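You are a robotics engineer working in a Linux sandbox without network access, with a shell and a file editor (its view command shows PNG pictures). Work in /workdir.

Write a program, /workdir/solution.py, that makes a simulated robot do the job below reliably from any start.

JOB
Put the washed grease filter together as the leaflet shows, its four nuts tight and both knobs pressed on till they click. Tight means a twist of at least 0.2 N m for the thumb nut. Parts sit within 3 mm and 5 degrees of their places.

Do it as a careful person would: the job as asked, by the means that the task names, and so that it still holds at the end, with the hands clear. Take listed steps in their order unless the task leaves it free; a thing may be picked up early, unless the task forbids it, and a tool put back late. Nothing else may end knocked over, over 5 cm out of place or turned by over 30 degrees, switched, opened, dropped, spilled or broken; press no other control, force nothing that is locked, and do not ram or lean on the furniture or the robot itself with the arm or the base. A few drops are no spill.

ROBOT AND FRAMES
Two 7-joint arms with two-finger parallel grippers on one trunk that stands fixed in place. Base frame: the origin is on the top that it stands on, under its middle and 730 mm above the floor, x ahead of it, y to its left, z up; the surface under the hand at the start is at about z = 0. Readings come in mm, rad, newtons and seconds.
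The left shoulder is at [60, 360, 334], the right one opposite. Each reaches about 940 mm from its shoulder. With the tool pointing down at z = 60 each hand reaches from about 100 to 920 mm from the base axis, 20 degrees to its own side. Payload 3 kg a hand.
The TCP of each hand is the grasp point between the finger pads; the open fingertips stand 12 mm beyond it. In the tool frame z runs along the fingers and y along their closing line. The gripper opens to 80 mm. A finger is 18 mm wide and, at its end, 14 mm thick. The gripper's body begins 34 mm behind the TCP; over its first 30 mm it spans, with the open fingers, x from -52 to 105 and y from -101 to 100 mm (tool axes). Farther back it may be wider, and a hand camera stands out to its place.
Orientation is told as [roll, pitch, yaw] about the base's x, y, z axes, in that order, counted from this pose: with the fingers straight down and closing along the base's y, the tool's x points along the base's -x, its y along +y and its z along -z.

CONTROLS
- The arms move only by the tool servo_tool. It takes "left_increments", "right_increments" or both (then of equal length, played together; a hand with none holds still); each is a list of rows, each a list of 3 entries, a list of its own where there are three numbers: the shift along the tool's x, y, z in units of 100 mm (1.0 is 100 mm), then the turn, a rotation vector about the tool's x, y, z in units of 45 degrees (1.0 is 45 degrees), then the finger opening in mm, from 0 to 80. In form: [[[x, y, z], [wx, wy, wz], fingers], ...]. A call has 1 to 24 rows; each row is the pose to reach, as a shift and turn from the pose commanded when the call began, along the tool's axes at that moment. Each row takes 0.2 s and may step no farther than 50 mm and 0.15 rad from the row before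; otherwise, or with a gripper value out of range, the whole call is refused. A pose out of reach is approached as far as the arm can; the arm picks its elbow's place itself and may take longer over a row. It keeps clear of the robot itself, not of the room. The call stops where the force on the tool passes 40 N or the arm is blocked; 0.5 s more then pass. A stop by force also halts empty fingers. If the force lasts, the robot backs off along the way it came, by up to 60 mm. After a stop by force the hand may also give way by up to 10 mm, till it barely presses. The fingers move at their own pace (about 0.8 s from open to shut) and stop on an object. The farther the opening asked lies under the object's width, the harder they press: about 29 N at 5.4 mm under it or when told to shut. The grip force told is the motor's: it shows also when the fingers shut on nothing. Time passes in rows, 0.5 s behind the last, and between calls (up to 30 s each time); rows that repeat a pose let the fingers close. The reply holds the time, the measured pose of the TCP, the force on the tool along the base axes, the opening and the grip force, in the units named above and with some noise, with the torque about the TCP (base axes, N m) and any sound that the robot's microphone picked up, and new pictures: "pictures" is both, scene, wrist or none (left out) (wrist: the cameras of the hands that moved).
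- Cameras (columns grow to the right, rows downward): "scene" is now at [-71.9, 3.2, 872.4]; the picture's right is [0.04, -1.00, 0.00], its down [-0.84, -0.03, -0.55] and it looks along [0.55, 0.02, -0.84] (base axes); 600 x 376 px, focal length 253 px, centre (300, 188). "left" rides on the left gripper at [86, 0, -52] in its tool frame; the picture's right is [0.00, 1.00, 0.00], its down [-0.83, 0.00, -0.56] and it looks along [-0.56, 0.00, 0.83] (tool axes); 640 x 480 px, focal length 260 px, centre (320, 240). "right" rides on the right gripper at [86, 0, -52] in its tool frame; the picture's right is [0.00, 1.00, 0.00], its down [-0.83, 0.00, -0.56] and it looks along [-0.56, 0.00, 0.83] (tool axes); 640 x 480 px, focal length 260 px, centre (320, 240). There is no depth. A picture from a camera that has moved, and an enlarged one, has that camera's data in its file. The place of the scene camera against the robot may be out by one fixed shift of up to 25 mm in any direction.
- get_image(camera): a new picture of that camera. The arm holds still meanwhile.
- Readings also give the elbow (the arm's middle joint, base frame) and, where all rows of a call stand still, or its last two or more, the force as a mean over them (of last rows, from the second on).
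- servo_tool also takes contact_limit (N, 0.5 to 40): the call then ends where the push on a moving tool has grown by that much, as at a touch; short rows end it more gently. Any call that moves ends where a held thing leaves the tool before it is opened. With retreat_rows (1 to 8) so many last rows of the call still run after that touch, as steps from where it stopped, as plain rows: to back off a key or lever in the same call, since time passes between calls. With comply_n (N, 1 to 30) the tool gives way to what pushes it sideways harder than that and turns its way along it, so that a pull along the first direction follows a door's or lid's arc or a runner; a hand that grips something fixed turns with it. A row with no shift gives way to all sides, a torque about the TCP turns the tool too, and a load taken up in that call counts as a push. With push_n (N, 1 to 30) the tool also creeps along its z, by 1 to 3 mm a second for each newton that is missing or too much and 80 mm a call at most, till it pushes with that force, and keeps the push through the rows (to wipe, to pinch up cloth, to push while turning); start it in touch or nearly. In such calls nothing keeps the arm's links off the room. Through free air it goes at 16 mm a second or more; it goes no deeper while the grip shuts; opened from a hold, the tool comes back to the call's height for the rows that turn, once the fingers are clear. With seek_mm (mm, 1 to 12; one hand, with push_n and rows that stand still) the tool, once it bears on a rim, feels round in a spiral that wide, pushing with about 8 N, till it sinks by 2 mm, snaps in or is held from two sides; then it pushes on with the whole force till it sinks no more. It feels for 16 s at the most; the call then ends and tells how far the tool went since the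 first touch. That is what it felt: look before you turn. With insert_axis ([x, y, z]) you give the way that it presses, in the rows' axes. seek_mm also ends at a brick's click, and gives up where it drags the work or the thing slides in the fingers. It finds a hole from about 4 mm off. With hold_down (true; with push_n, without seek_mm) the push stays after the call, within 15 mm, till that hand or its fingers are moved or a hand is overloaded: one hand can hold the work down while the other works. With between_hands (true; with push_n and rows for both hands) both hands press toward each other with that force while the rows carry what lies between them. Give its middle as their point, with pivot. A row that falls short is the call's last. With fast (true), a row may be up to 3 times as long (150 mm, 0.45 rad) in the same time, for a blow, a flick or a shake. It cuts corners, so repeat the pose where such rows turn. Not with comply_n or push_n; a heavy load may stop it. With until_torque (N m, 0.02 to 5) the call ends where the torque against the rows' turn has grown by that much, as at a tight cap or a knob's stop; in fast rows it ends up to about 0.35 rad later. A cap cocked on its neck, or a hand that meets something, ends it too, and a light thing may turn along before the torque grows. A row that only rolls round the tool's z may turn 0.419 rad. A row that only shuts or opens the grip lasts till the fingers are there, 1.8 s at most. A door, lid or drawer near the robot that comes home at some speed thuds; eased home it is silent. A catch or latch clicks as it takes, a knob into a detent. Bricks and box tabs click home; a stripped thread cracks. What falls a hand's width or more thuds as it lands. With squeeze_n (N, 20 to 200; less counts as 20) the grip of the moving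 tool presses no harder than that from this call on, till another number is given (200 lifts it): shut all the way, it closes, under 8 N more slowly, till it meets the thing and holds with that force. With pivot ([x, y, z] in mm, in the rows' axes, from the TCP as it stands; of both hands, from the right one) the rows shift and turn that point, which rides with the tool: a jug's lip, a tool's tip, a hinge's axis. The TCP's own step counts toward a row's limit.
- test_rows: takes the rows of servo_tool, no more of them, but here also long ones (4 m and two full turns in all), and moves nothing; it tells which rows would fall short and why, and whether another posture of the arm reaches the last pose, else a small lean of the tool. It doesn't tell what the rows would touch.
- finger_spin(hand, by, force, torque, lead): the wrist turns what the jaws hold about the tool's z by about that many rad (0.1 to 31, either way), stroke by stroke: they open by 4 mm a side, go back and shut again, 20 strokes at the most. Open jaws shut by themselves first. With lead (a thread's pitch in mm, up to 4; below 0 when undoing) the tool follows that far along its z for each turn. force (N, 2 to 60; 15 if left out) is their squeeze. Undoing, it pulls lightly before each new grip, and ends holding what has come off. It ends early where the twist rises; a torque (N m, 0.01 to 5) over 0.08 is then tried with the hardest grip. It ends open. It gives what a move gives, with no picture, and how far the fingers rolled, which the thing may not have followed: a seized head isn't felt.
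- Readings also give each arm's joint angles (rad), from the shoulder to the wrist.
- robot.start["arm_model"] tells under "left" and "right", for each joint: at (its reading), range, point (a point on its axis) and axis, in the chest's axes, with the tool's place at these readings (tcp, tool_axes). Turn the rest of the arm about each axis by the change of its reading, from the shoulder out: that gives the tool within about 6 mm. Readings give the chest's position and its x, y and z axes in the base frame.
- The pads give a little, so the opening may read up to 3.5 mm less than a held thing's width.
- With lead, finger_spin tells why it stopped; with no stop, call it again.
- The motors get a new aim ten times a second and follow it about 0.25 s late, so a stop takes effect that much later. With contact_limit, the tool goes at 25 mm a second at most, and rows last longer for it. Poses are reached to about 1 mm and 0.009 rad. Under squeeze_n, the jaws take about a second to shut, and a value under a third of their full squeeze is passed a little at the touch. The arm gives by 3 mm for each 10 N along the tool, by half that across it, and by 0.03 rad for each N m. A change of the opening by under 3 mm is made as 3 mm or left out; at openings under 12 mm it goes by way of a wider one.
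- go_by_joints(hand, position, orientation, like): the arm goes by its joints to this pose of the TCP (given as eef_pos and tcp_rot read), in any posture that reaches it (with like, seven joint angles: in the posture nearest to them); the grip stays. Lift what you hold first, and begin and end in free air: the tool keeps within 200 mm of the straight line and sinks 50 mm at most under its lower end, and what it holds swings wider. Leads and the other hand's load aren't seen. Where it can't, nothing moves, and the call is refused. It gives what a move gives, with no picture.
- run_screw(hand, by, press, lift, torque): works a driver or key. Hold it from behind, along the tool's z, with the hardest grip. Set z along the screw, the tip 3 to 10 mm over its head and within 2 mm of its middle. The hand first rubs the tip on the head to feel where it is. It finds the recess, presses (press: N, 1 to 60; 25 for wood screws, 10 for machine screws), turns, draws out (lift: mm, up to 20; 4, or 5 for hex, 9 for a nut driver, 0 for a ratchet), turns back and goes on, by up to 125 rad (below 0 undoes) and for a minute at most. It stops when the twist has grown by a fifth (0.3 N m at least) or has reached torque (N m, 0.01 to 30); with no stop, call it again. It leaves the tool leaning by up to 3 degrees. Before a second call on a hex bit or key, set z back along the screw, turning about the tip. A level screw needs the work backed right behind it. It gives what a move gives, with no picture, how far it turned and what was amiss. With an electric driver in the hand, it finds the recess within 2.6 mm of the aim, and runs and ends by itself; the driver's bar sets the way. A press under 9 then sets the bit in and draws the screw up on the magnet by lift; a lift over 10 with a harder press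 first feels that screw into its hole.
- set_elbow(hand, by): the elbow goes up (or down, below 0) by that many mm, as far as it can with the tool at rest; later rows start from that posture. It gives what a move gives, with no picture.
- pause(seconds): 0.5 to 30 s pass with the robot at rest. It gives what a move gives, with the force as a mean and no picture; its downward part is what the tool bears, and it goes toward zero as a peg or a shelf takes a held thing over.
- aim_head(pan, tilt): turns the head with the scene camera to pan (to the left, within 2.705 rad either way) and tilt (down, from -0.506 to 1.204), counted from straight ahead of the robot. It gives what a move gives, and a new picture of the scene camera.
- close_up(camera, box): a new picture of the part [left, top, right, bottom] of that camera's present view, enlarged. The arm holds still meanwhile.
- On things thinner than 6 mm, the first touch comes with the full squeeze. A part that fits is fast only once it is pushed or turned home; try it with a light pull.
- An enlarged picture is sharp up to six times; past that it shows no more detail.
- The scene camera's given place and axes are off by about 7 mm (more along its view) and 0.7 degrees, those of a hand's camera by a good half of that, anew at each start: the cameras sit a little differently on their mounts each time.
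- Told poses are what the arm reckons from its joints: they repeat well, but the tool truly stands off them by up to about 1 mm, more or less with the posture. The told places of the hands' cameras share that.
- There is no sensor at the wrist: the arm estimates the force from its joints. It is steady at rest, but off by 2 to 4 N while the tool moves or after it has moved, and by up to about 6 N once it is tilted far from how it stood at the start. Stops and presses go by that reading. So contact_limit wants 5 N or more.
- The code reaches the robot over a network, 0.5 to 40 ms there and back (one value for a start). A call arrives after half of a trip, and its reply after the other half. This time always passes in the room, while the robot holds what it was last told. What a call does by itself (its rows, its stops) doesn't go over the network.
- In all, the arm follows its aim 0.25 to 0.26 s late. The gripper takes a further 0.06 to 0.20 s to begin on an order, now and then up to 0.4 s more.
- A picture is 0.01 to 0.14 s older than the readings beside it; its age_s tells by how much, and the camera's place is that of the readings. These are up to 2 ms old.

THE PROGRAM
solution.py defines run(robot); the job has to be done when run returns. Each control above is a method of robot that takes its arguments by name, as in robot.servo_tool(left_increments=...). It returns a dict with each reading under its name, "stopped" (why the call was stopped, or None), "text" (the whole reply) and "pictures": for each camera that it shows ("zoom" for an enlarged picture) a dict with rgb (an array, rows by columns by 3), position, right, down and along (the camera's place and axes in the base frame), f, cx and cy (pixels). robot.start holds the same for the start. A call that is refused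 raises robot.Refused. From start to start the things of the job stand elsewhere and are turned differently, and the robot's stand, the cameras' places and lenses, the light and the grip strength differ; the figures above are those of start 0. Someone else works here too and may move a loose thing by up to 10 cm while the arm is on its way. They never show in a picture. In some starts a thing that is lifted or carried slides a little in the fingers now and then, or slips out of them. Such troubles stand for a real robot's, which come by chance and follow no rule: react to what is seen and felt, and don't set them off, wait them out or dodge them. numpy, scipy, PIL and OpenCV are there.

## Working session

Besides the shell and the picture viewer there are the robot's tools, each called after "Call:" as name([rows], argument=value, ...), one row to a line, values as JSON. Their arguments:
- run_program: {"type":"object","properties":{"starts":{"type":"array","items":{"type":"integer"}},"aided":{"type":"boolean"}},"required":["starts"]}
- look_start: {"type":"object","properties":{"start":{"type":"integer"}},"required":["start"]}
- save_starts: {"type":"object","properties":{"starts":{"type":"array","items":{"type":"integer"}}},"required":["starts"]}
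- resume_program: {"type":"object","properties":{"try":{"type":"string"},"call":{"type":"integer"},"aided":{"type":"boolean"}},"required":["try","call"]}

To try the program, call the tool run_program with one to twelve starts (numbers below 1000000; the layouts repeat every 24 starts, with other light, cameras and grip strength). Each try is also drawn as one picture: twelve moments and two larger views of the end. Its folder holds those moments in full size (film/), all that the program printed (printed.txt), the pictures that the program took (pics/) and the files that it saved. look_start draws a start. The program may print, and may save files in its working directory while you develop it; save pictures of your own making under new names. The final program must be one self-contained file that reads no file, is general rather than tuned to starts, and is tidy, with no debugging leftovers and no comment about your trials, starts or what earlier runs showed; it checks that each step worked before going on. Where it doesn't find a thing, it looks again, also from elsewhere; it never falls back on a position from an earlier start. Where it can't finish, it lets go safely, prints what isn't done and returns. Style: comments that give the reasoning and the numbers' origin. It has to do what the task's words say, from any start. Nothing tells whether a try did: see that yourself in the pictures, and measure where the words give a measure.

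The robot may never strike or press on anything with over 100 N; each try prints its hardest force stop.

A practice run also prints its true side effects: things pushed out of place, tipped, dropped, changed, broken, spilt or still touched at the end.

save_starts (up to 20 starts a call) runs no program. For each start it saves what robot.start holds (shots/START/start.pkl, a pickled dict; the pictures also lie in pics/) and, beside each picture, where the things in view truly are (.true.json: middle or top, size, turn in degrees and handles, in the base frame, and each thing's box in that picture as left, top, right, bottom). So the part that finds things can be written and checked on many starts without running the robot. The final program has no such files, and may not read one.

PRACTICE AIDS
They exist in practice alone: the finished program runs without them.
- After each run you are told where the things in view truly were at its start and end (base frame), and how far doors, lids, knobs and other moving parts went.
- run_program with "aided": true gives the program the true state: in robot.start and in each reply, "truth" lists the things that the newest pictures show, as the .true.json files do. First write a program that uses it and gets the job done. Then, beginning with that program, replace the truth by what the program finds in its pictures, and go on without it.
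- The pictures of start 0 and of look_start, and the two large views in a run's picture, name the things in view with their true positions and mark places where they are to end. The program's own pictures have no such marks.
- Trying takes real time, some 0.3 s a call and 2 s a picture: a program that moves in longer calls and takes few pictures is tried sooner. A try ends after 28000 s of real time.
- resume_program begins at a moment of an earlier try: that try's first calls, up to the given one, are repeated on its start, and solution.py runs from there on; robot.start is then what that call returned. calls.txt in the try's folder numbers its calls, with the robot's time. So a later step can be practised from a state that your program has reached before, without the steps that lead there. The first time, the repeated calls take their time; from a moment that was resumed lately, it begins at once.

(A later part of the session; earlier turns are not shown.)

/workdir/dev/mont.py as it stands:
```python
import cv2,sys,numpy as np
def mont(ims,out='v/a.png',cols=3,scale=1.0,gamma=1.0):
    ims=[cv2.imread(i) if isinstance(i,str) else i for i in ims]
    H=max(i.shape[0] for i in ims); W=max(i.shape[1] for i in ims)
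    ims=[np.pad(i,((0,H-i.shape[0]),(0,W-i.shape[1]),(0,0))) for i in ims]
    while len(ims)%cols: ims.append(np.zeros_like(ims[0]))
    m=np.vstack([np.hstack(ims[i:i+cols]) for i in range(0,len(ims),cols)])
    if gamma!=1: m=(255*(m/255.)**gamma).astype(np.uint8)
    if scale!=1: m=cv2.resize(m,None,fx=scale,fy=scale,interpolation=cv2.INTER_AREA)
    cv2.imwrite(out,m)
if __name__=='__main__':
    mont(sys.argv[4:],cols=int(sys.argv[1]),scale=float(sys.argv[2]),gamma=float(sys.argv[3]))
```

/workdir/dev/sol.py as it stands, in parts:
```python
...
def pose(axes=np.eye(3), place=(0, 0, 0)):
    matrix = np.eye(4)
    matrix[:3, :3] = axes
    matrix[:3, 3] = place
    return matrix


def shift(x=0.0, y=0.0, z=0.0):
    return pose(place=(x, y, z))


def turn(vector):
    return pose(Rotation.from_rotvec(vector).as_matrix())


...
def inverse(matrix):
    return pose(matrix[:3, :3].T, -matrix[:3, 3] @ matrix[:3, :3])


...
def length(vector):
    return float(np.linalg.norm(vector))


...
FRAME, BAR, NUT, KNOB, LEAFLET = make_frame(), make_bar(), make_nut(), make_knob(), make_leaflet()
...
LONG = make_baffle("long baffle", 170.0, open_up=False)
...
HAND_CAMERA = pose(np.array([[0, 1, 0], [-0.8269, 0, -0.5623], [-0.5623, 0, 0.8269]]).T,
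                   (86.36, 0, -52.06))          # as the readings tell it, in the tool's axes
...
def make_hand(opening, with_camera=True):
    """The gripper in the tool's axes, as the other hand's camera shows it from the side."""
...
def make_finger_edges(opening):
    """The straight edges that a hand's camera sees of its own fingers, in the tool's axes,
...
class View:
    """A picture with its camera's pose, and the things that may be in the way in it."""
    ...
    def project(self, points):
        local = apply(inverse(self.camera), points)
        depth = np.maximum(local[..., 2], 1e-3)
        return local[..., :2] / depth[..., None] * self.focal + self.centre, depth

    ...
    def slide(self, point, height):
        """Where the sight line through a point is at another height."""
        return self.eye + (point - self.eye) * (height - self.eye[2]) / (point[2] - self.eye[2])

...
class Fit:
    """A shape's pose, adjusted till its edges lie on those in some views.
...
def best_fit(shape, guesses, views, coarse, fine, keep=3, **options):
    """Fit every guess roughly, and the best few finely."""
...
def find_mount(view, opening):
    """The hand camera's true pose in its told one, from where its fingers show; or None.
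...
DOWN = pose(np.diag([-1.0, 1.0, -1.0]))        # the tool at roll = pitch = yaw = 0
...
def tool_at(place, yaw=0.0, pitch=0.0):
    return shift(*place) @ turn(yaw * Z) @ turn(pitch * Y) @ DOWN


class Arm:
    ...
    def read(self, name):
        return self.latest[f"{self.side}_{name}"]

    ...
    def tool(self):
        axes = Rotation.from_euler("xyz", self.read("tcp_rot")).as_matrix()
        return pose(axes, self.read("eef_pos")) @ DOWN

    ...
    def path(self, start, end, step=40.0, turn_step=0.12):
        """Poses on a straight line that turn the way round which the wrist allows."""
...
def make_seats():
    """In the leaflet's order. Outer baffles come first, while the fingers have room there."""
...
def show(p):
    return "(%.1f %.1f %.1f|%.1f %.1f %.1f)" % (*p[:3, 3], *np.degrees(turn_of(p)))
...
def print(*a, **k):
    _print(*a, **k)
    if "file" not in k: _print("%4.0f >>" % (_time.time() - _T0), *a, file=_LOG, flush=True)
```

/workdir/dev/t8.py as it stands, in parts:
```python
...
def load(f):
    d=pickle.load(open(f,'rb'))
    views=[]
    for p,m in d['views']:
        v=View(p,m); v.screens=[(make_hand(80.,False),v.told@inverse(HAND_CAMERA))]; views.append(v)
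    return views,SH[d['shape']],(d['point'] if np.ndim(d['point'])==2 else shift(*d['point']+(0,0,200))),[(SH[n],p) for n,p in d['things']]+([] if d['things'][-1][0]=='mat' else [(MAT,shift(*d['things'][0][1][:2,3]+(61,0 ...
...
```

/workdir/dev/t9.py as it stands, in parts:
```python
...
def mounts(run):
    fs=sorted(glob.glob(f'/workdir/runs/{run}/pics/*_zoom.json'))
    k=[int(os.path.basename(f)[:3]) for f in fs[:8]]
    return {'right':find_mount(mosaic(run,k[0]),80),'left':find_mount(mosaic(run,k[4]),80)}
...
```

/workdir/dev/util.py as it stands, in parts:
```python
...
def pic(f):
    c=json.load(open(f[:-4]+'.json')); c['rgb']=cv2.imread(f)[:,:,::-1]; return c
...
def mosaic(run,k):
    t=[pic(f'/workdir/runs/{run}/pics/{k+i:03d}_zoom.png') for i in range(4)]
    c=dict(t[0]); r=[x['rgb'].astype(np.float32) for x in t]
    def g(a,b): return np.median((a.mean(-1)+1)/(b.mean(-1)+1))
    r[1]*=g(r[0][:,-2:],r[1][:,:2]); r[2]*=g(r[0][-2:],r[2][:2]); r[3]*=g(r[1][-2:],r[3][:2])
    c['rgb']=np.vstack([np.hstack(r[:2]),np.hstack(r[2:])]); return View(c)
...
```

```bash
cd /workdir; python3 dev/mont.py 3 0.9 1.0 runs/039_start52/k0{94,96,98}.jpg runs/039_start52/k{100,102,093}.jpg
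```

```text
(no output)
```

View /workdir/v/a.png

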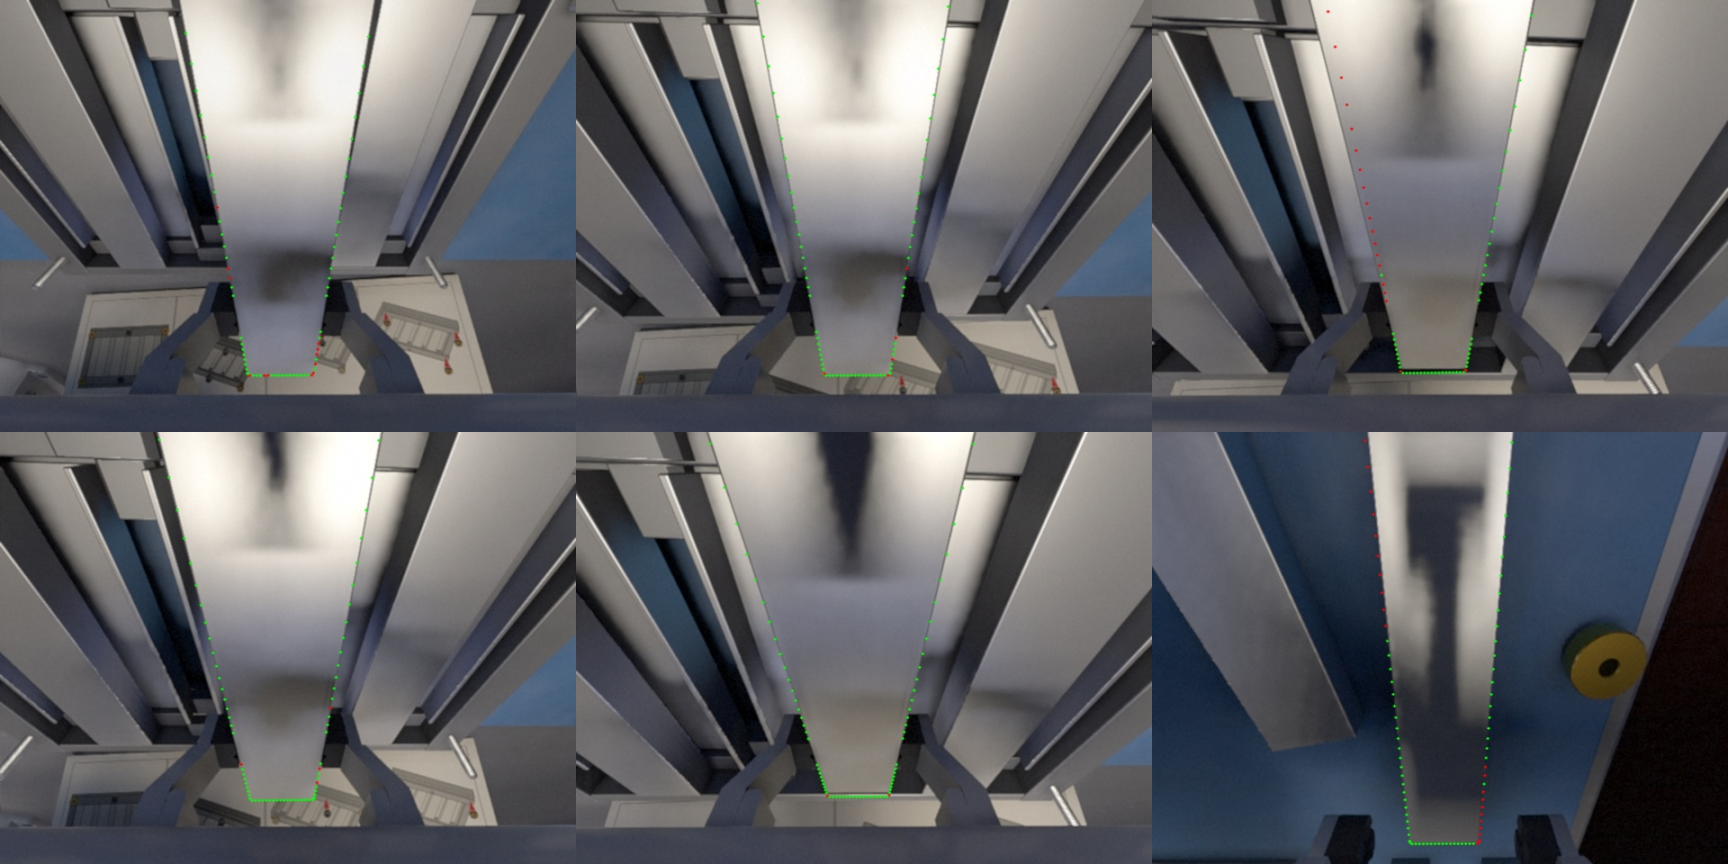

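```bash
cd /workdir; python3 dev/mont.py 2 1.4 1.0 runs/039_start52/k0{95,97,99}.jpg runs/039_start52/k124.jpg; ls runs/039_start52/pics | head -12; cat runs/039_start52/pics/005_zoom.json
```

```text
000_left.json
000_left.png
000_right.json
000_right.png
000_scene.json
000_scene.png
003_zoom.json
003_zoom.png
004_zoom.json
004_zoom.png
005_zoom.json
005_zoom.png
{"position": [432.4, -328.7, 485.2], "right": [0.0011, 1.0, -0.0029], "down": [0.9558, -0.0001, 0.2943], "along": [0.2943, -0.0031, -0.9557], "f": 521.0, "cx": 640.0, "cy": 0.0, "age_s": 0.024}
```

View /workdir/v/a.png

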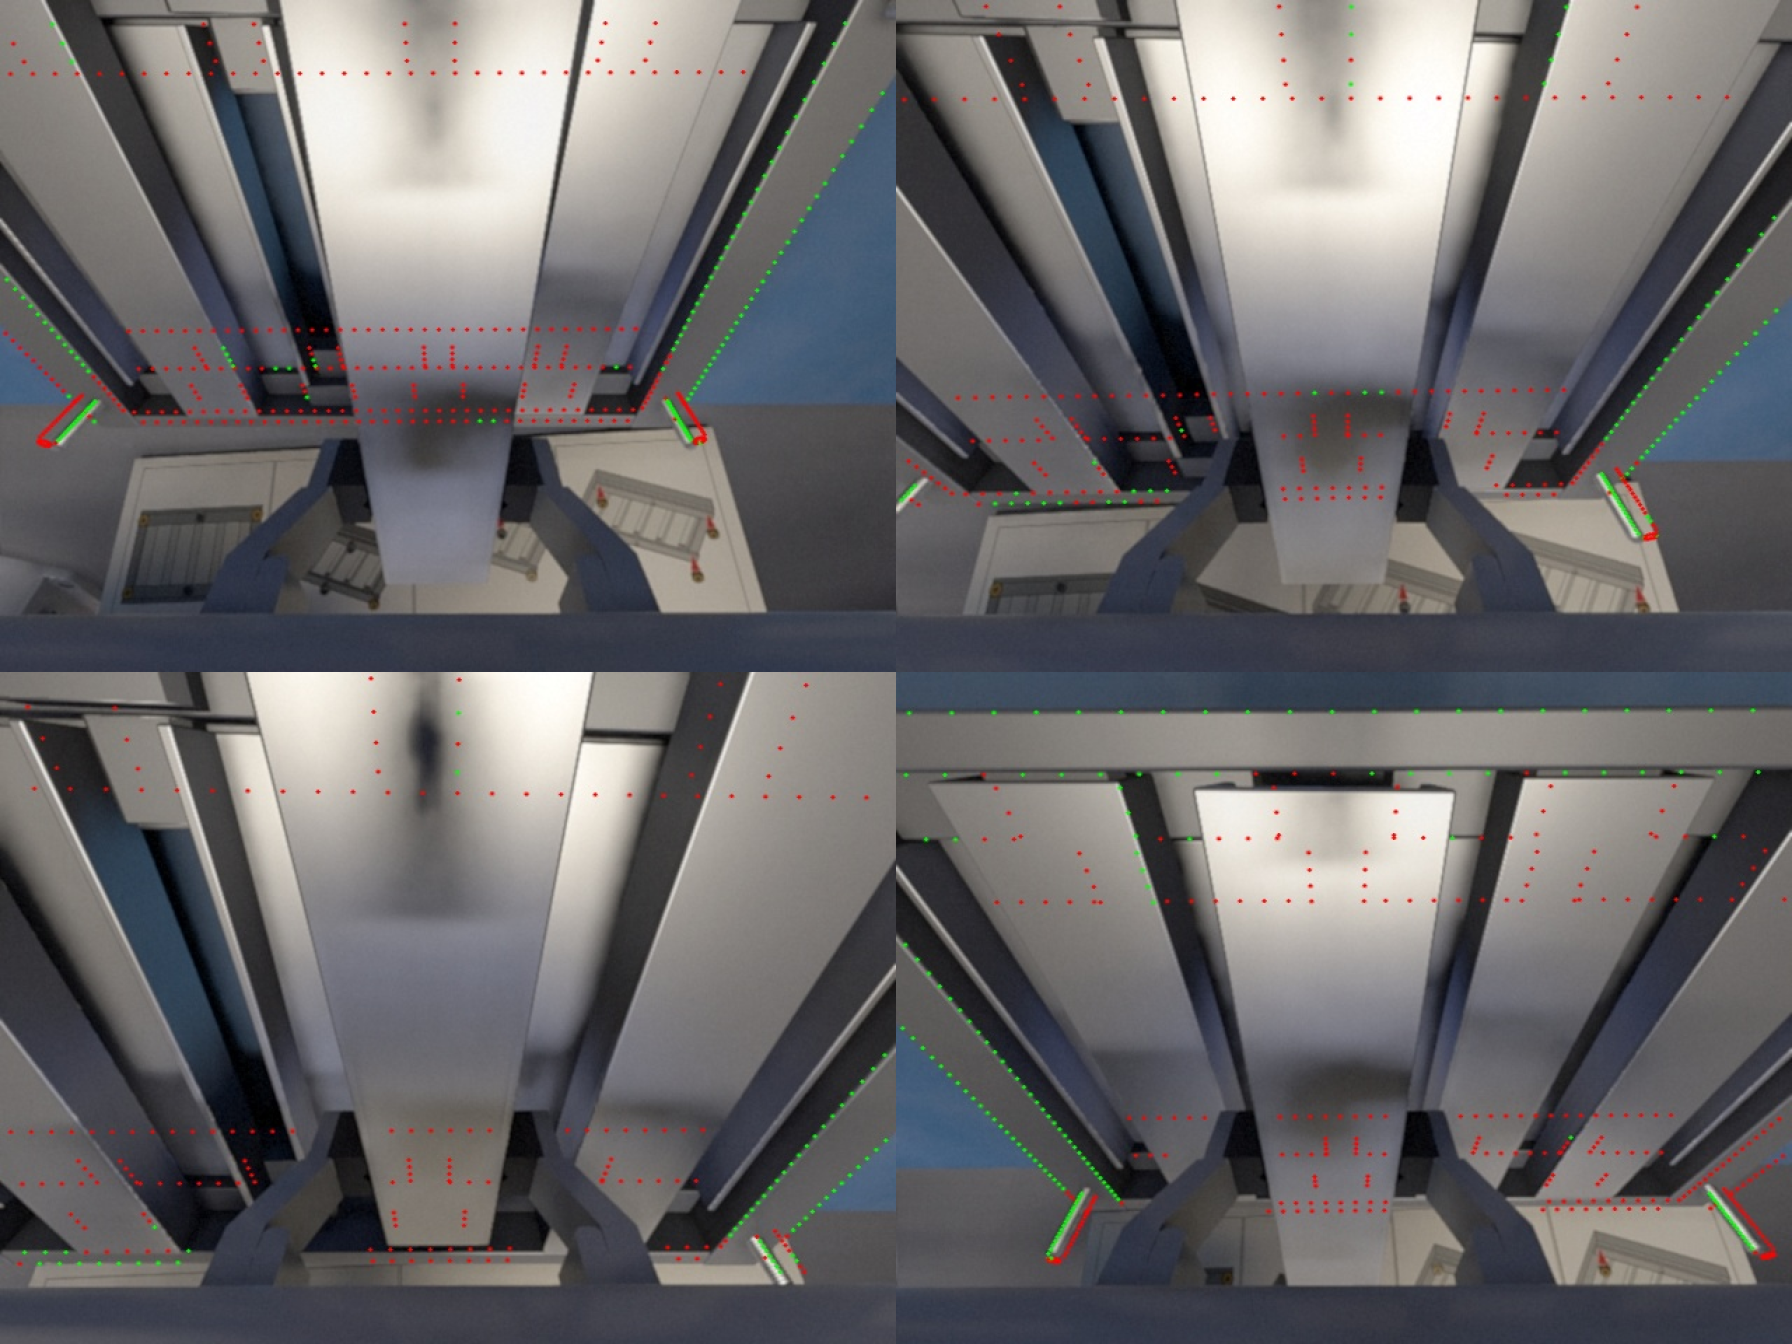

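```bash
cd /workdir/dev; cat > t16.py <<'E'
from t9 import *
def scan(run,k):
    view=mosaic(run,k); tool=view.told@inverse(HAND_CAMERA); F=make_finger_edges(80)
    res=[]
    for along in range(-18,19,3):
        guesses=[shift(*view.told[:3,:3]@(r,d,along))@tool for r in range(-9,10,3) for d in range(-8,9,4)]
        fit=best_fit(F,guesses,[view],(3,2,1.5),(1,.7,.5,.3),slack=(4,4,4,.01,.01,.01))
        m=inverse(view.told)@tool@inverse(fit.place)@view.told
        res.append((round(fit.support,3),show(m)))
    return res
run=sys.argv[1]
fs=sorted(glob.glob(f'/workdir/runs/{run}/pics/*_zoom.json'))
k=[int(os.path.basename(f)[:3]) for f in fs[:8]]
for kk in (k[0],k[4]):
    print(kk); [print(r) for r in scan(run,kk)]
E
python3 t16.py 039_start52
```

```text
3
(0.298, '(-9.0 6.7 14.3|0.3 -0.2 -0.4)')
(0.311, '(-8.9 7.0 14.2|0.5 -0.2 -0.4)')
(0.305, '(-9.4 7.4 10.6|-0.1 -0.1 -0.2)')
(0.363, '(-2.6 3.0 0.4|-0.3 -0.2 -0.1)')
(0.468, '(-1.5 2.8 -0.8|-0.5 -0.1 0.5)')
(0.669, '(1.9 0.4 -7.0|-0.2 -0.1 0.2)')
(0.939, '(1.8 1.2 -8.2|0.3 0.2 0.4)')
(0.938, '(1.9 1.2 -8.2|0.3 0.2 0.5)')
(0.938, '(1.9 1.2 -8.2|0.4 0.2 0.5)')
(0.939, '(1.9 1.2 -8.2|0.4 0.2 0.5)')
(0.939, '(1.8 1.2 -8.2|0.4 0.3 0.4)')
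(0.939, '(1.8 1.2 -8.2|0.4 0.3 0.4)')
(0.474, '(5.0 -2.0 -14.2|0.2 0.3 -0.1)')
9
(0.283, '(-9.9 8.9 16.4|0.3 -0.3 -0.4)')
(0.273, '(-6.6 6.8 10.7|0.4 -0.4 -0.5)')
(0.299, '(-5.8 6.6 8.0|0.0 -0.1 0.0)')
(0.356, '(9.0 4.8 1.8|-0.0 0.1 0.1)')
(0.488, '(6.5 3.6 -2.9|0.0 0.3 -0.1)')
(0.511, '(-0.5 3.4 -2.9|-0.1 -0.1 0.1)')
(0.934, '(2.5 1.2 -9.9|0.3 0.4 -0.1)')
(0.936, '(2.3 1.2 -9.9|0.3 0.5 -0.1)')
(0.936, '(2.3 1.2 -10.0|0.3 0.5 -0.1)')
(0.936, '(2.4 1.3 -10.0|0.3 0.4 -0.1)')
(0.936, '(2.4 1.3 -10.0|0.3 0.4 -0.1)')
(0.936, '(2.4 1.3 -10.0|0.3 0.4 -0.1)')
(0.936, '(2.4 1.3 -10.0|0.3 0.5 -0.1)')
```

```bash
cd /workdir/dev; cat > t17.py <<'E'
from t9 import *
TR={48:(452,25),49:(437,18),50:(440,10),51:(499,-154),52:(490,-140),53:(445,30),54:(449,3),55:(445,22),56:(435,-87),57:(449,40),58:(431,13),59:(446,13)}
for s,(x,y) in TR.items():
    run=f'039_start{s}'
    fs=sorted(glob.glob(f'/workdir/runs/{run}/pics/*_zoom.json'))
    k=[int(os.path.basename(f)[:3]) for f in fs[:8]]
    for name,kk in (('right',k[0]),('left',k[4])):
        v=mosaic(run,kk); m=find_mount(v,80); v.mount=m; v.screens=[(make_hand(80,False),v.told@inverse(HAND_CAMERA))]
        g=[shift(x,y,8)@turn(np.pi/2*Z)]
        g=[shift(*(v.slide(p[:3,3],8+dz)-p[:3,3]))@p for p in g for dz in (-15,-10,-5,0,5,10,15)]
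        fit=best_fit(FRAME,g,[v],(4,3,2,1.5),(1.2,.8,.6),slack=(10,10,10,.01,.01,.03))
        d=length(fit.place[:3,3]-v.eye)
        print(s,name,'f',v.focal,'mount z %.1f'%m[2,3],'sup %.2f'%fit.support,len(fit.points),(fit.place[:3,3]-(x,y,8)).round(1),'scale %.3f'%(d/length(np.array([x,y,8])-v.eye)))
E
python3 t17.py
```

```text
48 right f 521.0 mount z -4.8 sup 0.63 735 [ 2.4 -0.7 -2.1] scale 1.002
48 left f 521.0 mount z -1.5 sup 0.69 737 [ 0.4  0.7 -1.7] scale 1.002
49 right f 521.0 mount z 3.2 sup 0.74 700 [-0.5 -0.1 -1. ] scale 1.001
49 left f 521.0 mount z -1.7 sup 0.69 769 [-0.4 -0.9 -1.4] scale 1.003
50 right f 521.0 mount z 7.5 sup 0.68 715 [ 0.8 -0.2 -2.4] scale 1.003
50 left f 521.0 mount z 2.5 sup 0.67 769 [-0.4  0.2 -1.9] scale 1.003
51 right f 521.0 mount z 1.6 sup 0.68 737 [ 0.1  0.9 -1. ] scale 1.002
51 left f 521.0 mount z 5.5 sup 0.65 673 [-0.6 -1.  -1.4] scale 1.003
52 right f 521.0 mount z -8.2 sup 0.74 738 [ 1.3  0.7 -1.1] scale 1.003
52 left f 521.0 mount z -10.0 sup 0.60 713 [ 2.6 -0.2 -5.1] scale 1.007
53 right f 521.0 mount z -2.7 sup 0.73 703 [-0.6 -0.4 -1.3] scale 1.001
53 left f 521.0 mount z -1.4 sup 0.74 737 [ 0.2 -0.1 -1.7] scale 1.003
54 right f 521.0 mount z -1.2 sup 0.63 762 [ 2.  -0.  -1.3] scale 1.002
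54 left f 521.0 mount z -0.4 sup 0.73 769 [-0.1 -0.8 -2.3] scale 1.005
55 right f 521.0 mount z 11.3 sup 0.74 702 [ 0.9  0.9 -2.1] scale 1.004
55 left f 521.0 mount z -2.8 sup 0.65 769 [-0.3  0.7 -2.4] scale 1.004
56 right f 521.0 mount z -1.9 sup 0.77 766 [ 0.2  1.1 -1.7] scale 1.004
56 left f 521.0 mount z 3.9 sup 0.71 756 [ 0.  -1.4 -1.4] scale 1.003
57 right f 521.0 mount z -3.0 sup 0.69 703 [ 1.3 -1.1 -2.8] scale 1.003
57 left f 521.0 mount z -4.4 sup 0.73 737 [-0.7  0.2 -1.7] scale 1.003
58 right f 521.0 mount z 8.4 sup 0.71 696 [ 1.4 -0.2 -2.1] scale 1.003
58 left f 521.0 mount z -8.8 sup 0.74 769 [ 0.8 -0.2 -1.6] scale 1.003
59 right f 521.0 mount z -0.9 sup 0.65 736 [ 0.7 -0.6 -2.2] scale 1.002
59 left f 521.0 mount z -1.5 sup 0.74 769 [-0.7  1.  -2.3] scale 1.003
```

```bash
cd /workdir/dev; cat > t18.py <<'E'
from t9 import *
run=sys.argv[1]
fs=sorted(glob.glob(f'/workdir/runs/{run}/pics/*_zoom.json'))
k=[int(os.path.basename(f)[:3]) for f in fs[:8]]
M=mounts(run)
print(open(f'/workdir/runs/{run}/calls.txt').read()[:900])
for side in ('left','right'):
    d=json.load(open(f'/workdir/runs/{run}/pics/000_{side}.json')); print(d)
    v=View(pic(f'/workdir/runs/{run}/pics/000_{side}.png')); print(show(find_mount(v,80)))
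n=0
for f in fs[8:]:
    d=json.load(open(f))
    if d['f']<262:
        v=View(pic(f[:-4]+'png')); tool=v.told@inverse(HAND_CAMERA)
        best=None
        for side in M:
          for op in (8,35.7,42):
            g=tool@HAND_CAMERA@inverse(M[side])@inverse(HAND_CAMERA)
            fit=Fit(make_finger_edges(op),g,[v],(1.5,1,.7,.5,.3),slack=(4,4,4,.01,.01,.01))
            if best is None or fit.support>best[0]: best=(fit.support,side,op,show(inverse(v.told)@tool@inverse(fit.place)@v.told))
        if best[1]=='left' and best[0]>.5: print(os.path.basename(f),best); n+=1
        if n>10: break
E
python3 t18.py 039_start52
```

```text
1 3.8 s servo_tool
2 4.9 s servo_tool
3 4.9 s close_up
4 4.9 s close_up
5 5.0 s close_up
6 5.0 s close_up
7 9.1 s servo_tool
8 9.1 s close_up
9 9.2 s close_up
10 9.2 s close_up
11 9.2 s close_up
12 39.2 s test_rows
13 43.0 s servo_tool
14 43.0 s close_up
15 44.5 s test_rows
16 45.5 s servo_tool
17 45.5 s close_up
18 46.4 s servo_tool
19 47.1 s servo_tool
20 50.2 s servo_tool
21 51.3 s servo_tool
22 52.3 s servo_tool
23 55.8 s servo_tool
24 55.8 s close_up
25 58.3 s servo_tool
26 58.3 s close_up
27 59.2 s servo_tool
28 59.9 s servo_tool
29 63.7 s servo_tool
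30 65.2 s servo_tool
31 65.2 s close_up
32 66.5 s servo_tool
33 67.4 s servo_tool
34 67.4 s close_up
35 68.1 s servo_tool
36 69.3 s servo_tool
37 69.3 s close_up
38 71.2 s test_rows
39 74.6 s servo_tool
40 74.6 s close_up
41 76.1 s test_rows
42 77.6 s servo_tool
43 77.6 s close_up
44 78.4 s servo_tool
45 79.1 s servo_tool
46 79.8 s ser
{'position': [453.9, 19.4, 308.4], 'right': [-0.0022, 1.0, 0.0005], 'down': [0.8266, 0.0016, 0.5627], 'along': [0.5627, 0.0016, -0.8266], 'f': 260.5, 'cx': 320.0, 'cy': 240.0, 'age_s': 0.031}
(3.2 1.0 -9.4|0.1 0.1 0.0)
{'position': [359.5, -384.9, 395.2], 'right': [-0.0011, 1.0, 0.0013], 'down': [0.8266, 0.0002, 0.5629], 'along': [0.5629, 0.0016, -0.8266], 'f': 260.5, 'cx': 320.0, 'cy': 240.0, 'age_s': 0.053}
(1.9 1.3 -8.1|0.3 0.2 0.5)
130_zoom.json (0.6596078018662391, 'left', 8, '(0.9 1.0 -9.5|0.5 0.7 0.1)')
155_zoom.json (0.6764641381720023, 'left', 35.7, '(1.2 0.7 -8.3|0.1 0.5 0.3)')
182_zoom.json (0.6492270585679111, 'left', 35.7, '(1.0 1.0 -8.2|0.2 0.6 0.2)')
185_zoom.json (0.7291113600105059, 'left', 42, '(0.9 1.1 -8.8|0.4 0.7 0.3)')
282_zoom.json (0.5750582987647601, 'left', 35.7, '(2.3 0.8 -10.4|0.1 0.5 -0.1)')
285_zoom.json (0.5765584082710383, 'left', 35.7, '(2.2 1.1 -10.4|0.3 0.6 -0.2)')
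289_zoom.json (0.5718497221151511, 'left', 35.7, '(2.4 0.9 -10.5|0.1 0.5 -0.0)')
292_zoom.json (0.6719911588928621, 'left', 42, '(2.4 1.3 -11.1|0.5 0.5 -0.1)')
298_zoom.json (0.6960714677738672, 'left', 42, '(2.4 1.8 -11.1|0.8 0.5 -0.1)')
319_zoom.json (0.6422846270635676, 'left', 35.7, '(2.4 0.8 -10.4|0.1 0.5 -0.2)')
323_zoom.json (0.6055364674641477, 'left', 35.7, '(2.2 1.7 -10.5|0.7 0.5 -0.3)')
```

```bash
cd /workdir/dev; cat > t19.py <<'E'
from t9 import *
run='039_start52'; M=mounts(run)
seats=make_seats()
ims=[]
for n,x in ((282,29.5),(285,29.3),(289,28.3)):
    v=View(pic(f'/workdir/runs/{run}/pics/{n}_zoom.png'),M['left']); tool=v.told@inverse(HAND_CAMERA); v.screens=[(make_hand(35.7,False),tool)]
    held=inverse(tool_at((-x,0,16.5),np.pi))
    for yaw in (np.pi/2,):
      for dz in (3,0,-3,-6):
        level=shift(490,-139,8+dz)@turn(yaw*Z)
        others=[(s.shape,level@s.place) for s in seats[:7]]+[(LONG,tool@held)]
        fit=Fit(FRAME,level,[v],(3,2,1.2,.8,.6),(4,4,1,.004,.004,.02),others)
        print(n,dz,'%.2f %d %.0f'%(fit.support,len(fit.points),fit.score),show(fit.place))
E
python3 t19.py
```

```text
282 3 0.43 120 16 (492.4 -142.4 10.5|-0.1 -0.0 90.2)
282 0 0.43 124 16 (490.4 -141.5 7.5|-0.0 0.0 90.1)
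282 -3 0.53 133 31 (492.3 -139.2 5.2|-0.0 -0.0 90.4)
282 -6 0.45 135 20 (491.9 -136.6 2.4|0.1 -0.1 90.2)
285 3 0.20 191 -19 (490.8 -138.4 10.6|-0.0 -0.0 90.3)
285 0 0.42 196 24 (489.5 -141.3 7.6|-0.0 0.0 90.2)
285 -3 0.46 203 32 (490.8 -139.3 5.4|-0.2 0.1 90.5)
285 -6 0.40 200 21 (490.6 -136.9 2.1|0.1 -0.1 90.1)
289 3 0.36 123 7 (492.4 -140.5 10.6|-0.1 0.0 89.8)
289 0 0.49 118 22 (488.7 -142.0 7.4|-0.0 0.0 90.0)
289 -3 0.48 132 23 (491.2 -139.4 4.8|-0.0 -0.0 90.3)
289 -6 0.38 135 11 (491.8 -137.2 2.2|0.1 -0.1 90.9)
```

```bash
cd /workdir/dev; cat > t19.py <<'E'
from t9 import *
run='039_start52'; M=mounts(run)
seats=make_seats()
ims=[]
for n,x in ((285,29.3),(319,0)):
    v=View(pic(f'/workdir/runs/{run}/pics/{n}_zoom.png'),M['left']); tool=v.told@inverse(HAND_CAMERA); v.screens=[(make_hand(35.7,False),tool)]
    print(show(tool@DOWN))
    held=inverse(tool_at((-x,0,16.5),np.pi))
    gs=[shift(490+dx,-139+dy,8+dz)@turn((np.pi/2+a)*Z) for dz in (0,-2,-4,-6,-8) for dx in (-2,0,2,4) for dy in (-2,0,2) for a in (0,.01)]
    level=gs[0]
    others=[(s.shape,level@s.place) for s in seats[:7]]+[(LONG,tool@held)]
    fit=best_fit(FRAME,gs,[v],(2,1.2),(.8,.6),slack=(4,4,4,.02,.02,.02),others=others)
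    print(n,'%.2f %d %.0f'%(fit.support,len(fit.points),fit.score),show(fit.place))
    im=cv2.resize(np.clip(255*(v.rgb[:,:,::-1]/255)**.75,0,255).astype(np.uint8),None,fx=2,fy=2,interpolation=cv2.INTER_CUBIC)
    for u,q in zip(v.project(fit.points)[0],fit.borne): cv2.circle(im,tuple(np.round((u*2+.5)*16).astype(int).tolist()),20,(0,255,0) if q>.4 else (0,0,255),-1,cv2.LINE_AA,4)
    ims.append(im)
cv2.imwrite('/workdir/v/a.png',np.vstack(ims))
E
python3 t19.py
```

```text
(491.9 -58.0 61.8|0.0 -3.8 0.3)
285 0.67 195 71 (493.9 -139.6 4.8|0.1 -0.4 90.4)
(460.8 -166.5 66.6|-8.0 -1.0 -179.1)
319 0.56 201 53 (486.9 -139.1 4.8|-0.1 0.1 90.2)
```

View /workdir/v/a.png

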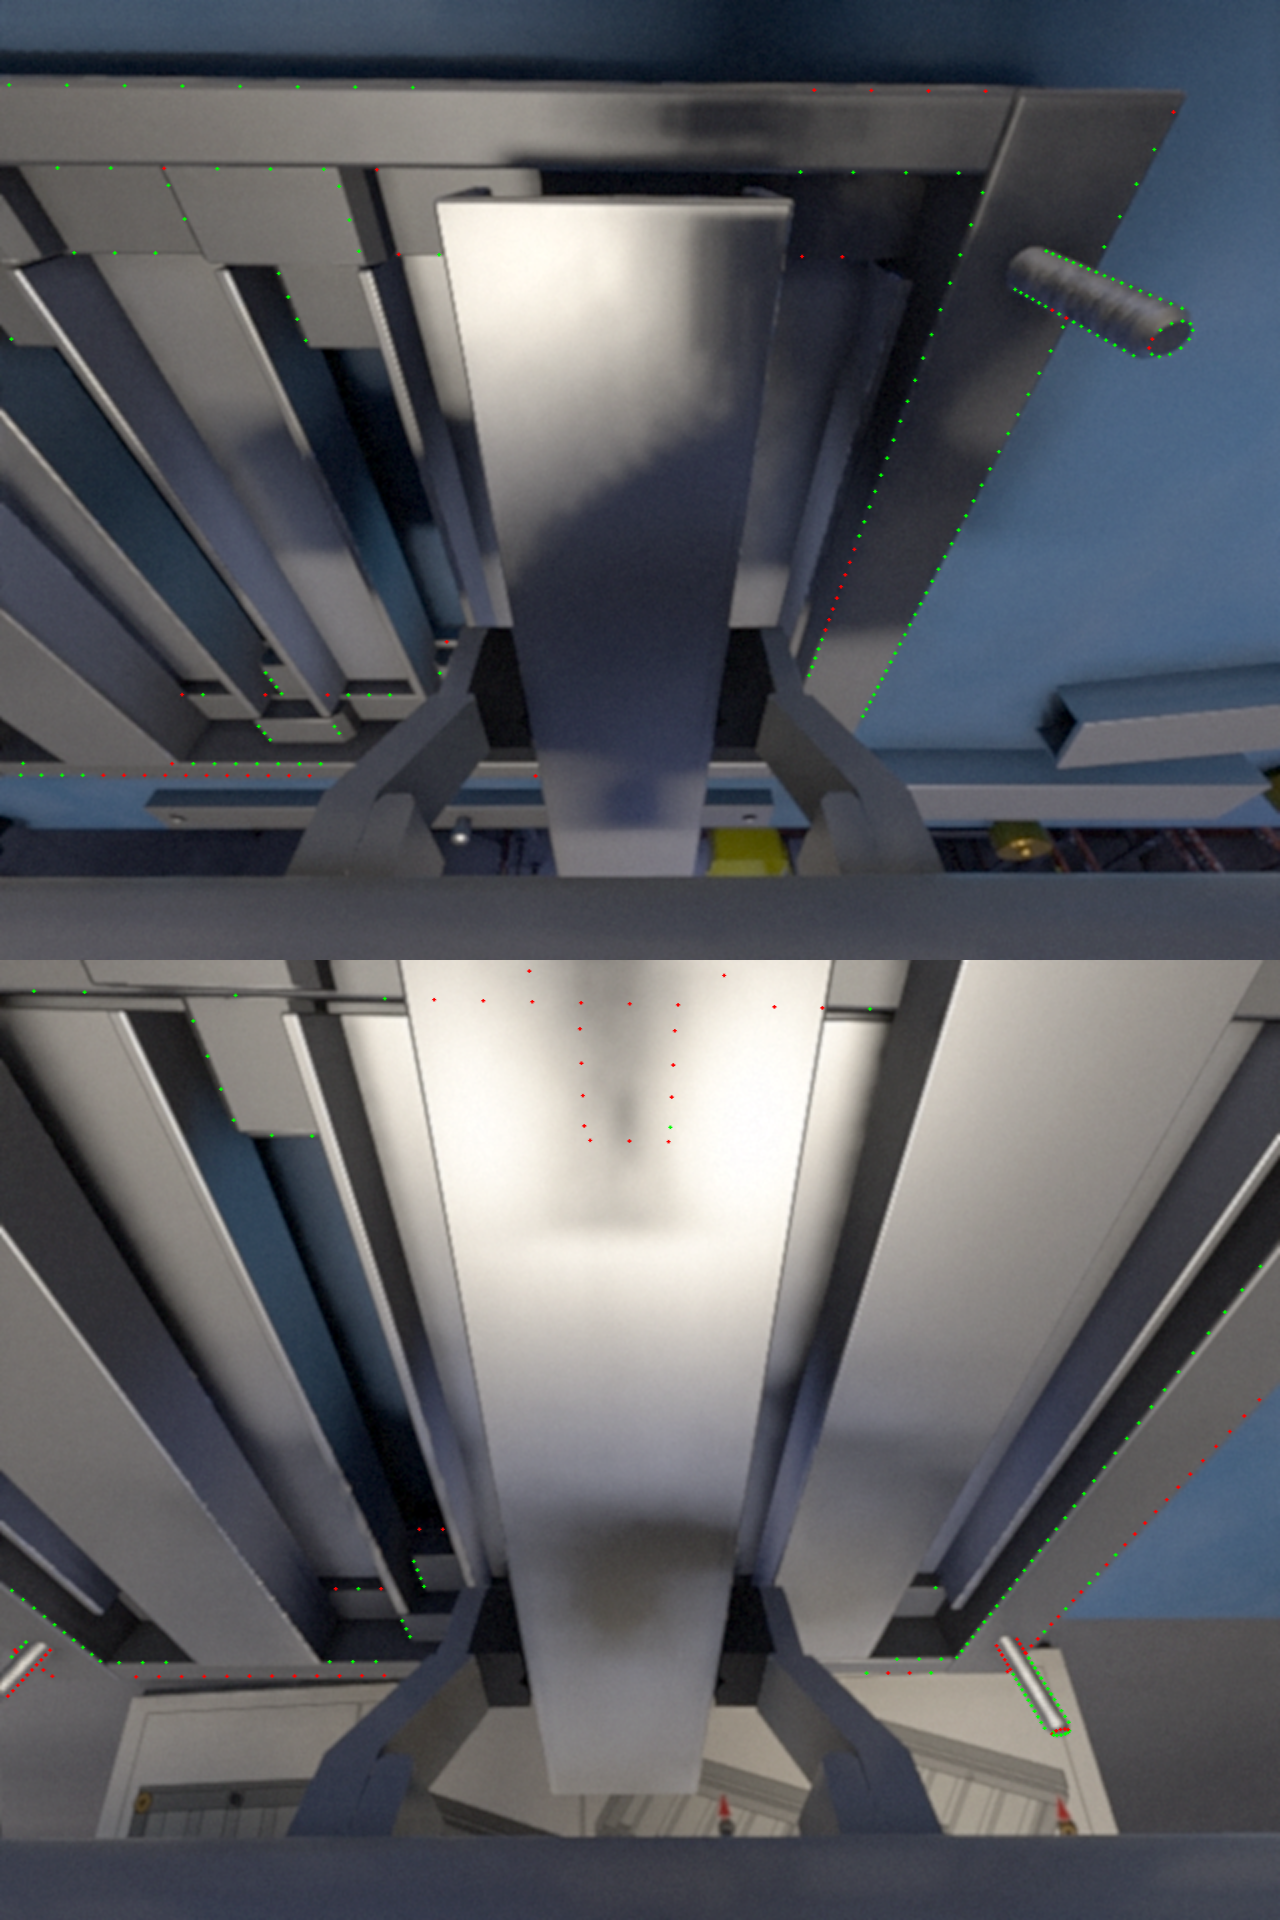

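Call:
save_starts(starts=[52])

```text
shots/52: start.pkl, pics/000_scene.true.json, pics/000_right.true.json, pics/000_left.true.json
```

```bash
cd /workdir/dev; cat > t20.py <<'E'
from util import *
import re
for s in sorted(os.listdir('/workdir/shots'),key=int):
    d=pickle.load(open(f'/workdir/shots/{s}/start.pkl','rb'))
    out=[]
    for h in ('left','right'):
        tool=pose(Rotation.from_euler('xyz',d[h+'_tcp_rot']).as_matrix(),d[h+'_eef_pos'])@DOWN
        v=View(d['pictures'][h])
        out.append(show(inverse(HAND_CAMERA)@inverse(tool)@v.told)+' f%.1f'%v.focal)
    print(s,*out)
E
python3 t20.py
```

```text
0 (0.1 -0.3 0.4|0.0 -0.0 -0.1) f260.5 (0.2 0.1 0.1|0.0 -0.0 -0.1) f260.5
1 (0.0 -0.1 0.2|0.1 -0.1 0.0) f260.5 (-0.4 0.1 -0.1|0.1 -0.1 -0.0) f260.5
2 (0.2 -0.2 0.1|-0.0 0.0 0.0) f260.5 (-0.2 -0.4 -0.2|-0.0 0.1 0.0) f260.5
3 (-0.1 -0.1 0.0|0.1 0.1 0.0) f260.5 (0.1 -0.1 -0.3|0.1 0.1 -0.0) f260.5
4 (0.0 -0.3 -0.2|-0.0 -0.0 0.0) f260.5 (-0.1 -0.2 -0.3|-0.0 0.0 -0.0) f260.5
5 (0.1 0.1 -0.1|-0.0 -0.1 0.1) f260.5 (-0.0 0.2 0.2|-0.0 -0.0 0.0) f260.5
6 (0.5 -0.1 0.1|0.0 -0.0 -0.1) f260.5 (0.1 0.1 -0.3|-0.0 0.0 -0.1) f260.5
7 (0.0 -0.1 -0.1|0.1 -0.0 0.1) f260.5 (-0.2 0.1 0.0|0.0 0.0 0.0) f260.5
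8 (0.0 -0.8 0.1|0.0 -0.1 0.0) f260.5 (0.4 -0.0 -0.2|0.1 -0.1 0.0) f260.5
9 (-0.2 -0.3 0.1|0.0 0.1 0.1) f260.5 (-0.1 -0.3 -0.6|-0.0 0.0 0.1) f260.5
10 (0.0 -0.1 0.2|-0.0 0.0 -0.0) f260.5 (-0.4 0.1 -0.4|0.0 0.0 -0.1) f260.5
11 (0.2 0.5 0.3|-0.1 0.0 -0.0) f260.5 (0.0 0.3 0.0|-0.2 0.0 -0.0) f260.5
24 (0.0 -0.1 0.4|-0.1 0.0 0.0) f260.5 (0.0 0.5 0.1|-0.0 0.0 -0.0) f260.5
25 (0.0 -0.0 0.3|0.1 0.0 -0.0) f260.5 (0.4 0.2 -0.0|0.1 0.1 0.1) f260.5
26 (0.1 0.2 0.2|0.1 0.0 -0.0) f260.5 (0.3 -0.0 -0.1|0.1 0.0 0.0) f260.5
27 (-0.1 -0.2 0.2|-0.0 0.0 -0.0) f260.5 (-0.3 0.4 0.2|0.0 0.0 -0.1) f260.5
28 (-0.1 0.1 0.4|-0.0 -0.0 -0.0) f260.5 (-0.5 0.1 -0.1|-0.0 -0.1 -0.0) f260.5
29 (-0.1 0.2 0.1|0.0 -0.1 -0.1) f260.5 (-0.1 0.5 -0.3|0.1 -0.1 -0.0) f260.5
30 (-0.1 -0.5 -0.1|-0.0 -0.1 -0.0) f260.5 (-0.4 -0.0 -0.6|-0.0 -0.1 0.0) f260.5
31 (0.0 -0.0 0.5|0.0 -0.1 0.1) f260.5 (-0.2 0.2 0.1|0.0 -0.0 0.1) f260.5
32 (0.0 -0.3 0.1|-0.0 -0.0 0.0) f260.5 (0.4 -0.1 -0.8|-0.1 0.0 0.0) f260.5
33 (0.2 -0.1 0.0|0.0 -0.0 0.1) f260.5 (-0.1 -0.2 -0.4|-0.1 -0.1 0.1) f260.5
34 (0.2 -0.1 0.0|-0.0 -0.0 0.0) f260.5 (0.3 0.4 0.2|-0.0 -0.1 0.0) f260.5
35 (0.1 0.2 0.6|-0.1 0.0 0.0) f260.5 (-0.1 0.3 -0.1|-0.0 0.0 0.1) f260.5
52 (0.2 0.1 4.1|-0.0 0.1 -0.0) f260.5 (0.3 -0.2 -0.2|-0.0 0.1 -0.0) f260.5
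```

```bash
cd /workdir; for n in 003 004 005 006 008 009 010 011; do cut -c1-150 runs/039_start52/pics/${n}_zoom.json; echo; done; grep -n "HAND_CAMERA" src/*.py
```

```text
{"position": [432.3, -328.8, 485.3], "right": [0.0013, 1.0, -0.0031], "down": [0.9556, -0.0003, 0.2948], "along": [0.2948, -0.0034, -0.9556], "f": 521

{"position": [432.3, -328.7, 485.2], "right": [0.0012, 1.0, -0.003], "down": [0.9557, -0.0002, 0.2945], "along": [0.2945, -0.0033, -0.9557], "f": 521.

{"position": [432.4, -328.7, 485.2], "right": [0.0011, 1.0, -0.0029], "down": [0.9558, -0.0001, 0.2943], "along": [0.2943, -0.0031, -0.9557], "f": 521

{"position": [432.4, -328.7, 485.1], "right": [0.001, 1.0, -0.0028], "down": [0.9558, -0.0001, 0.2941], "along": [0.2941, -0.003, -0.9558], "f": 521.0


{"position": [433.8, 231.1, 481.0], "right": [-0.0027, 1.0, -0.0005], "down": [0.9557, 0.0027, 0.2945], "along": [0.2945, 0.0002, -0.9557], "f": 521.0

{"position": [433.7, 231.1, 481.0], "right": [-0.0027, 1.0, -0.0006], "down": [0.9557, 0.0027, 0.2945], "along": [0.2945, 0.0002, -0.9557], "f": 521.0

{"position": [433.7, 231.1, 481.0], "right": [-0.0027, 1.0, -0.0006], "down": [0.9557, 0.0027, 0.2945], "along": [0.2945, 0.0002, -0.9557], "f": 521.0

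src/20_shapes.py:220:HAND_CAMERA = pose(np.array([[0, 1, 0], [-0.8269, 0, -0.5623], [-0.5623, 0, 0.8269]]).T,
src/20_shapes.py:248:    fingers = Shape("fingers", 1.0, HAND_CAMERA[:3, 3])
src/40_find.py:436:    tool = view.told @ inverse(HAND_CAMERA)
src/50_arm.py:257:        local = apply(inverse(self.tool @ HAND_CAMERA @ self.mount), points)cut: runs/039_start52/pics/008_zoom.json: No such file or directory
```

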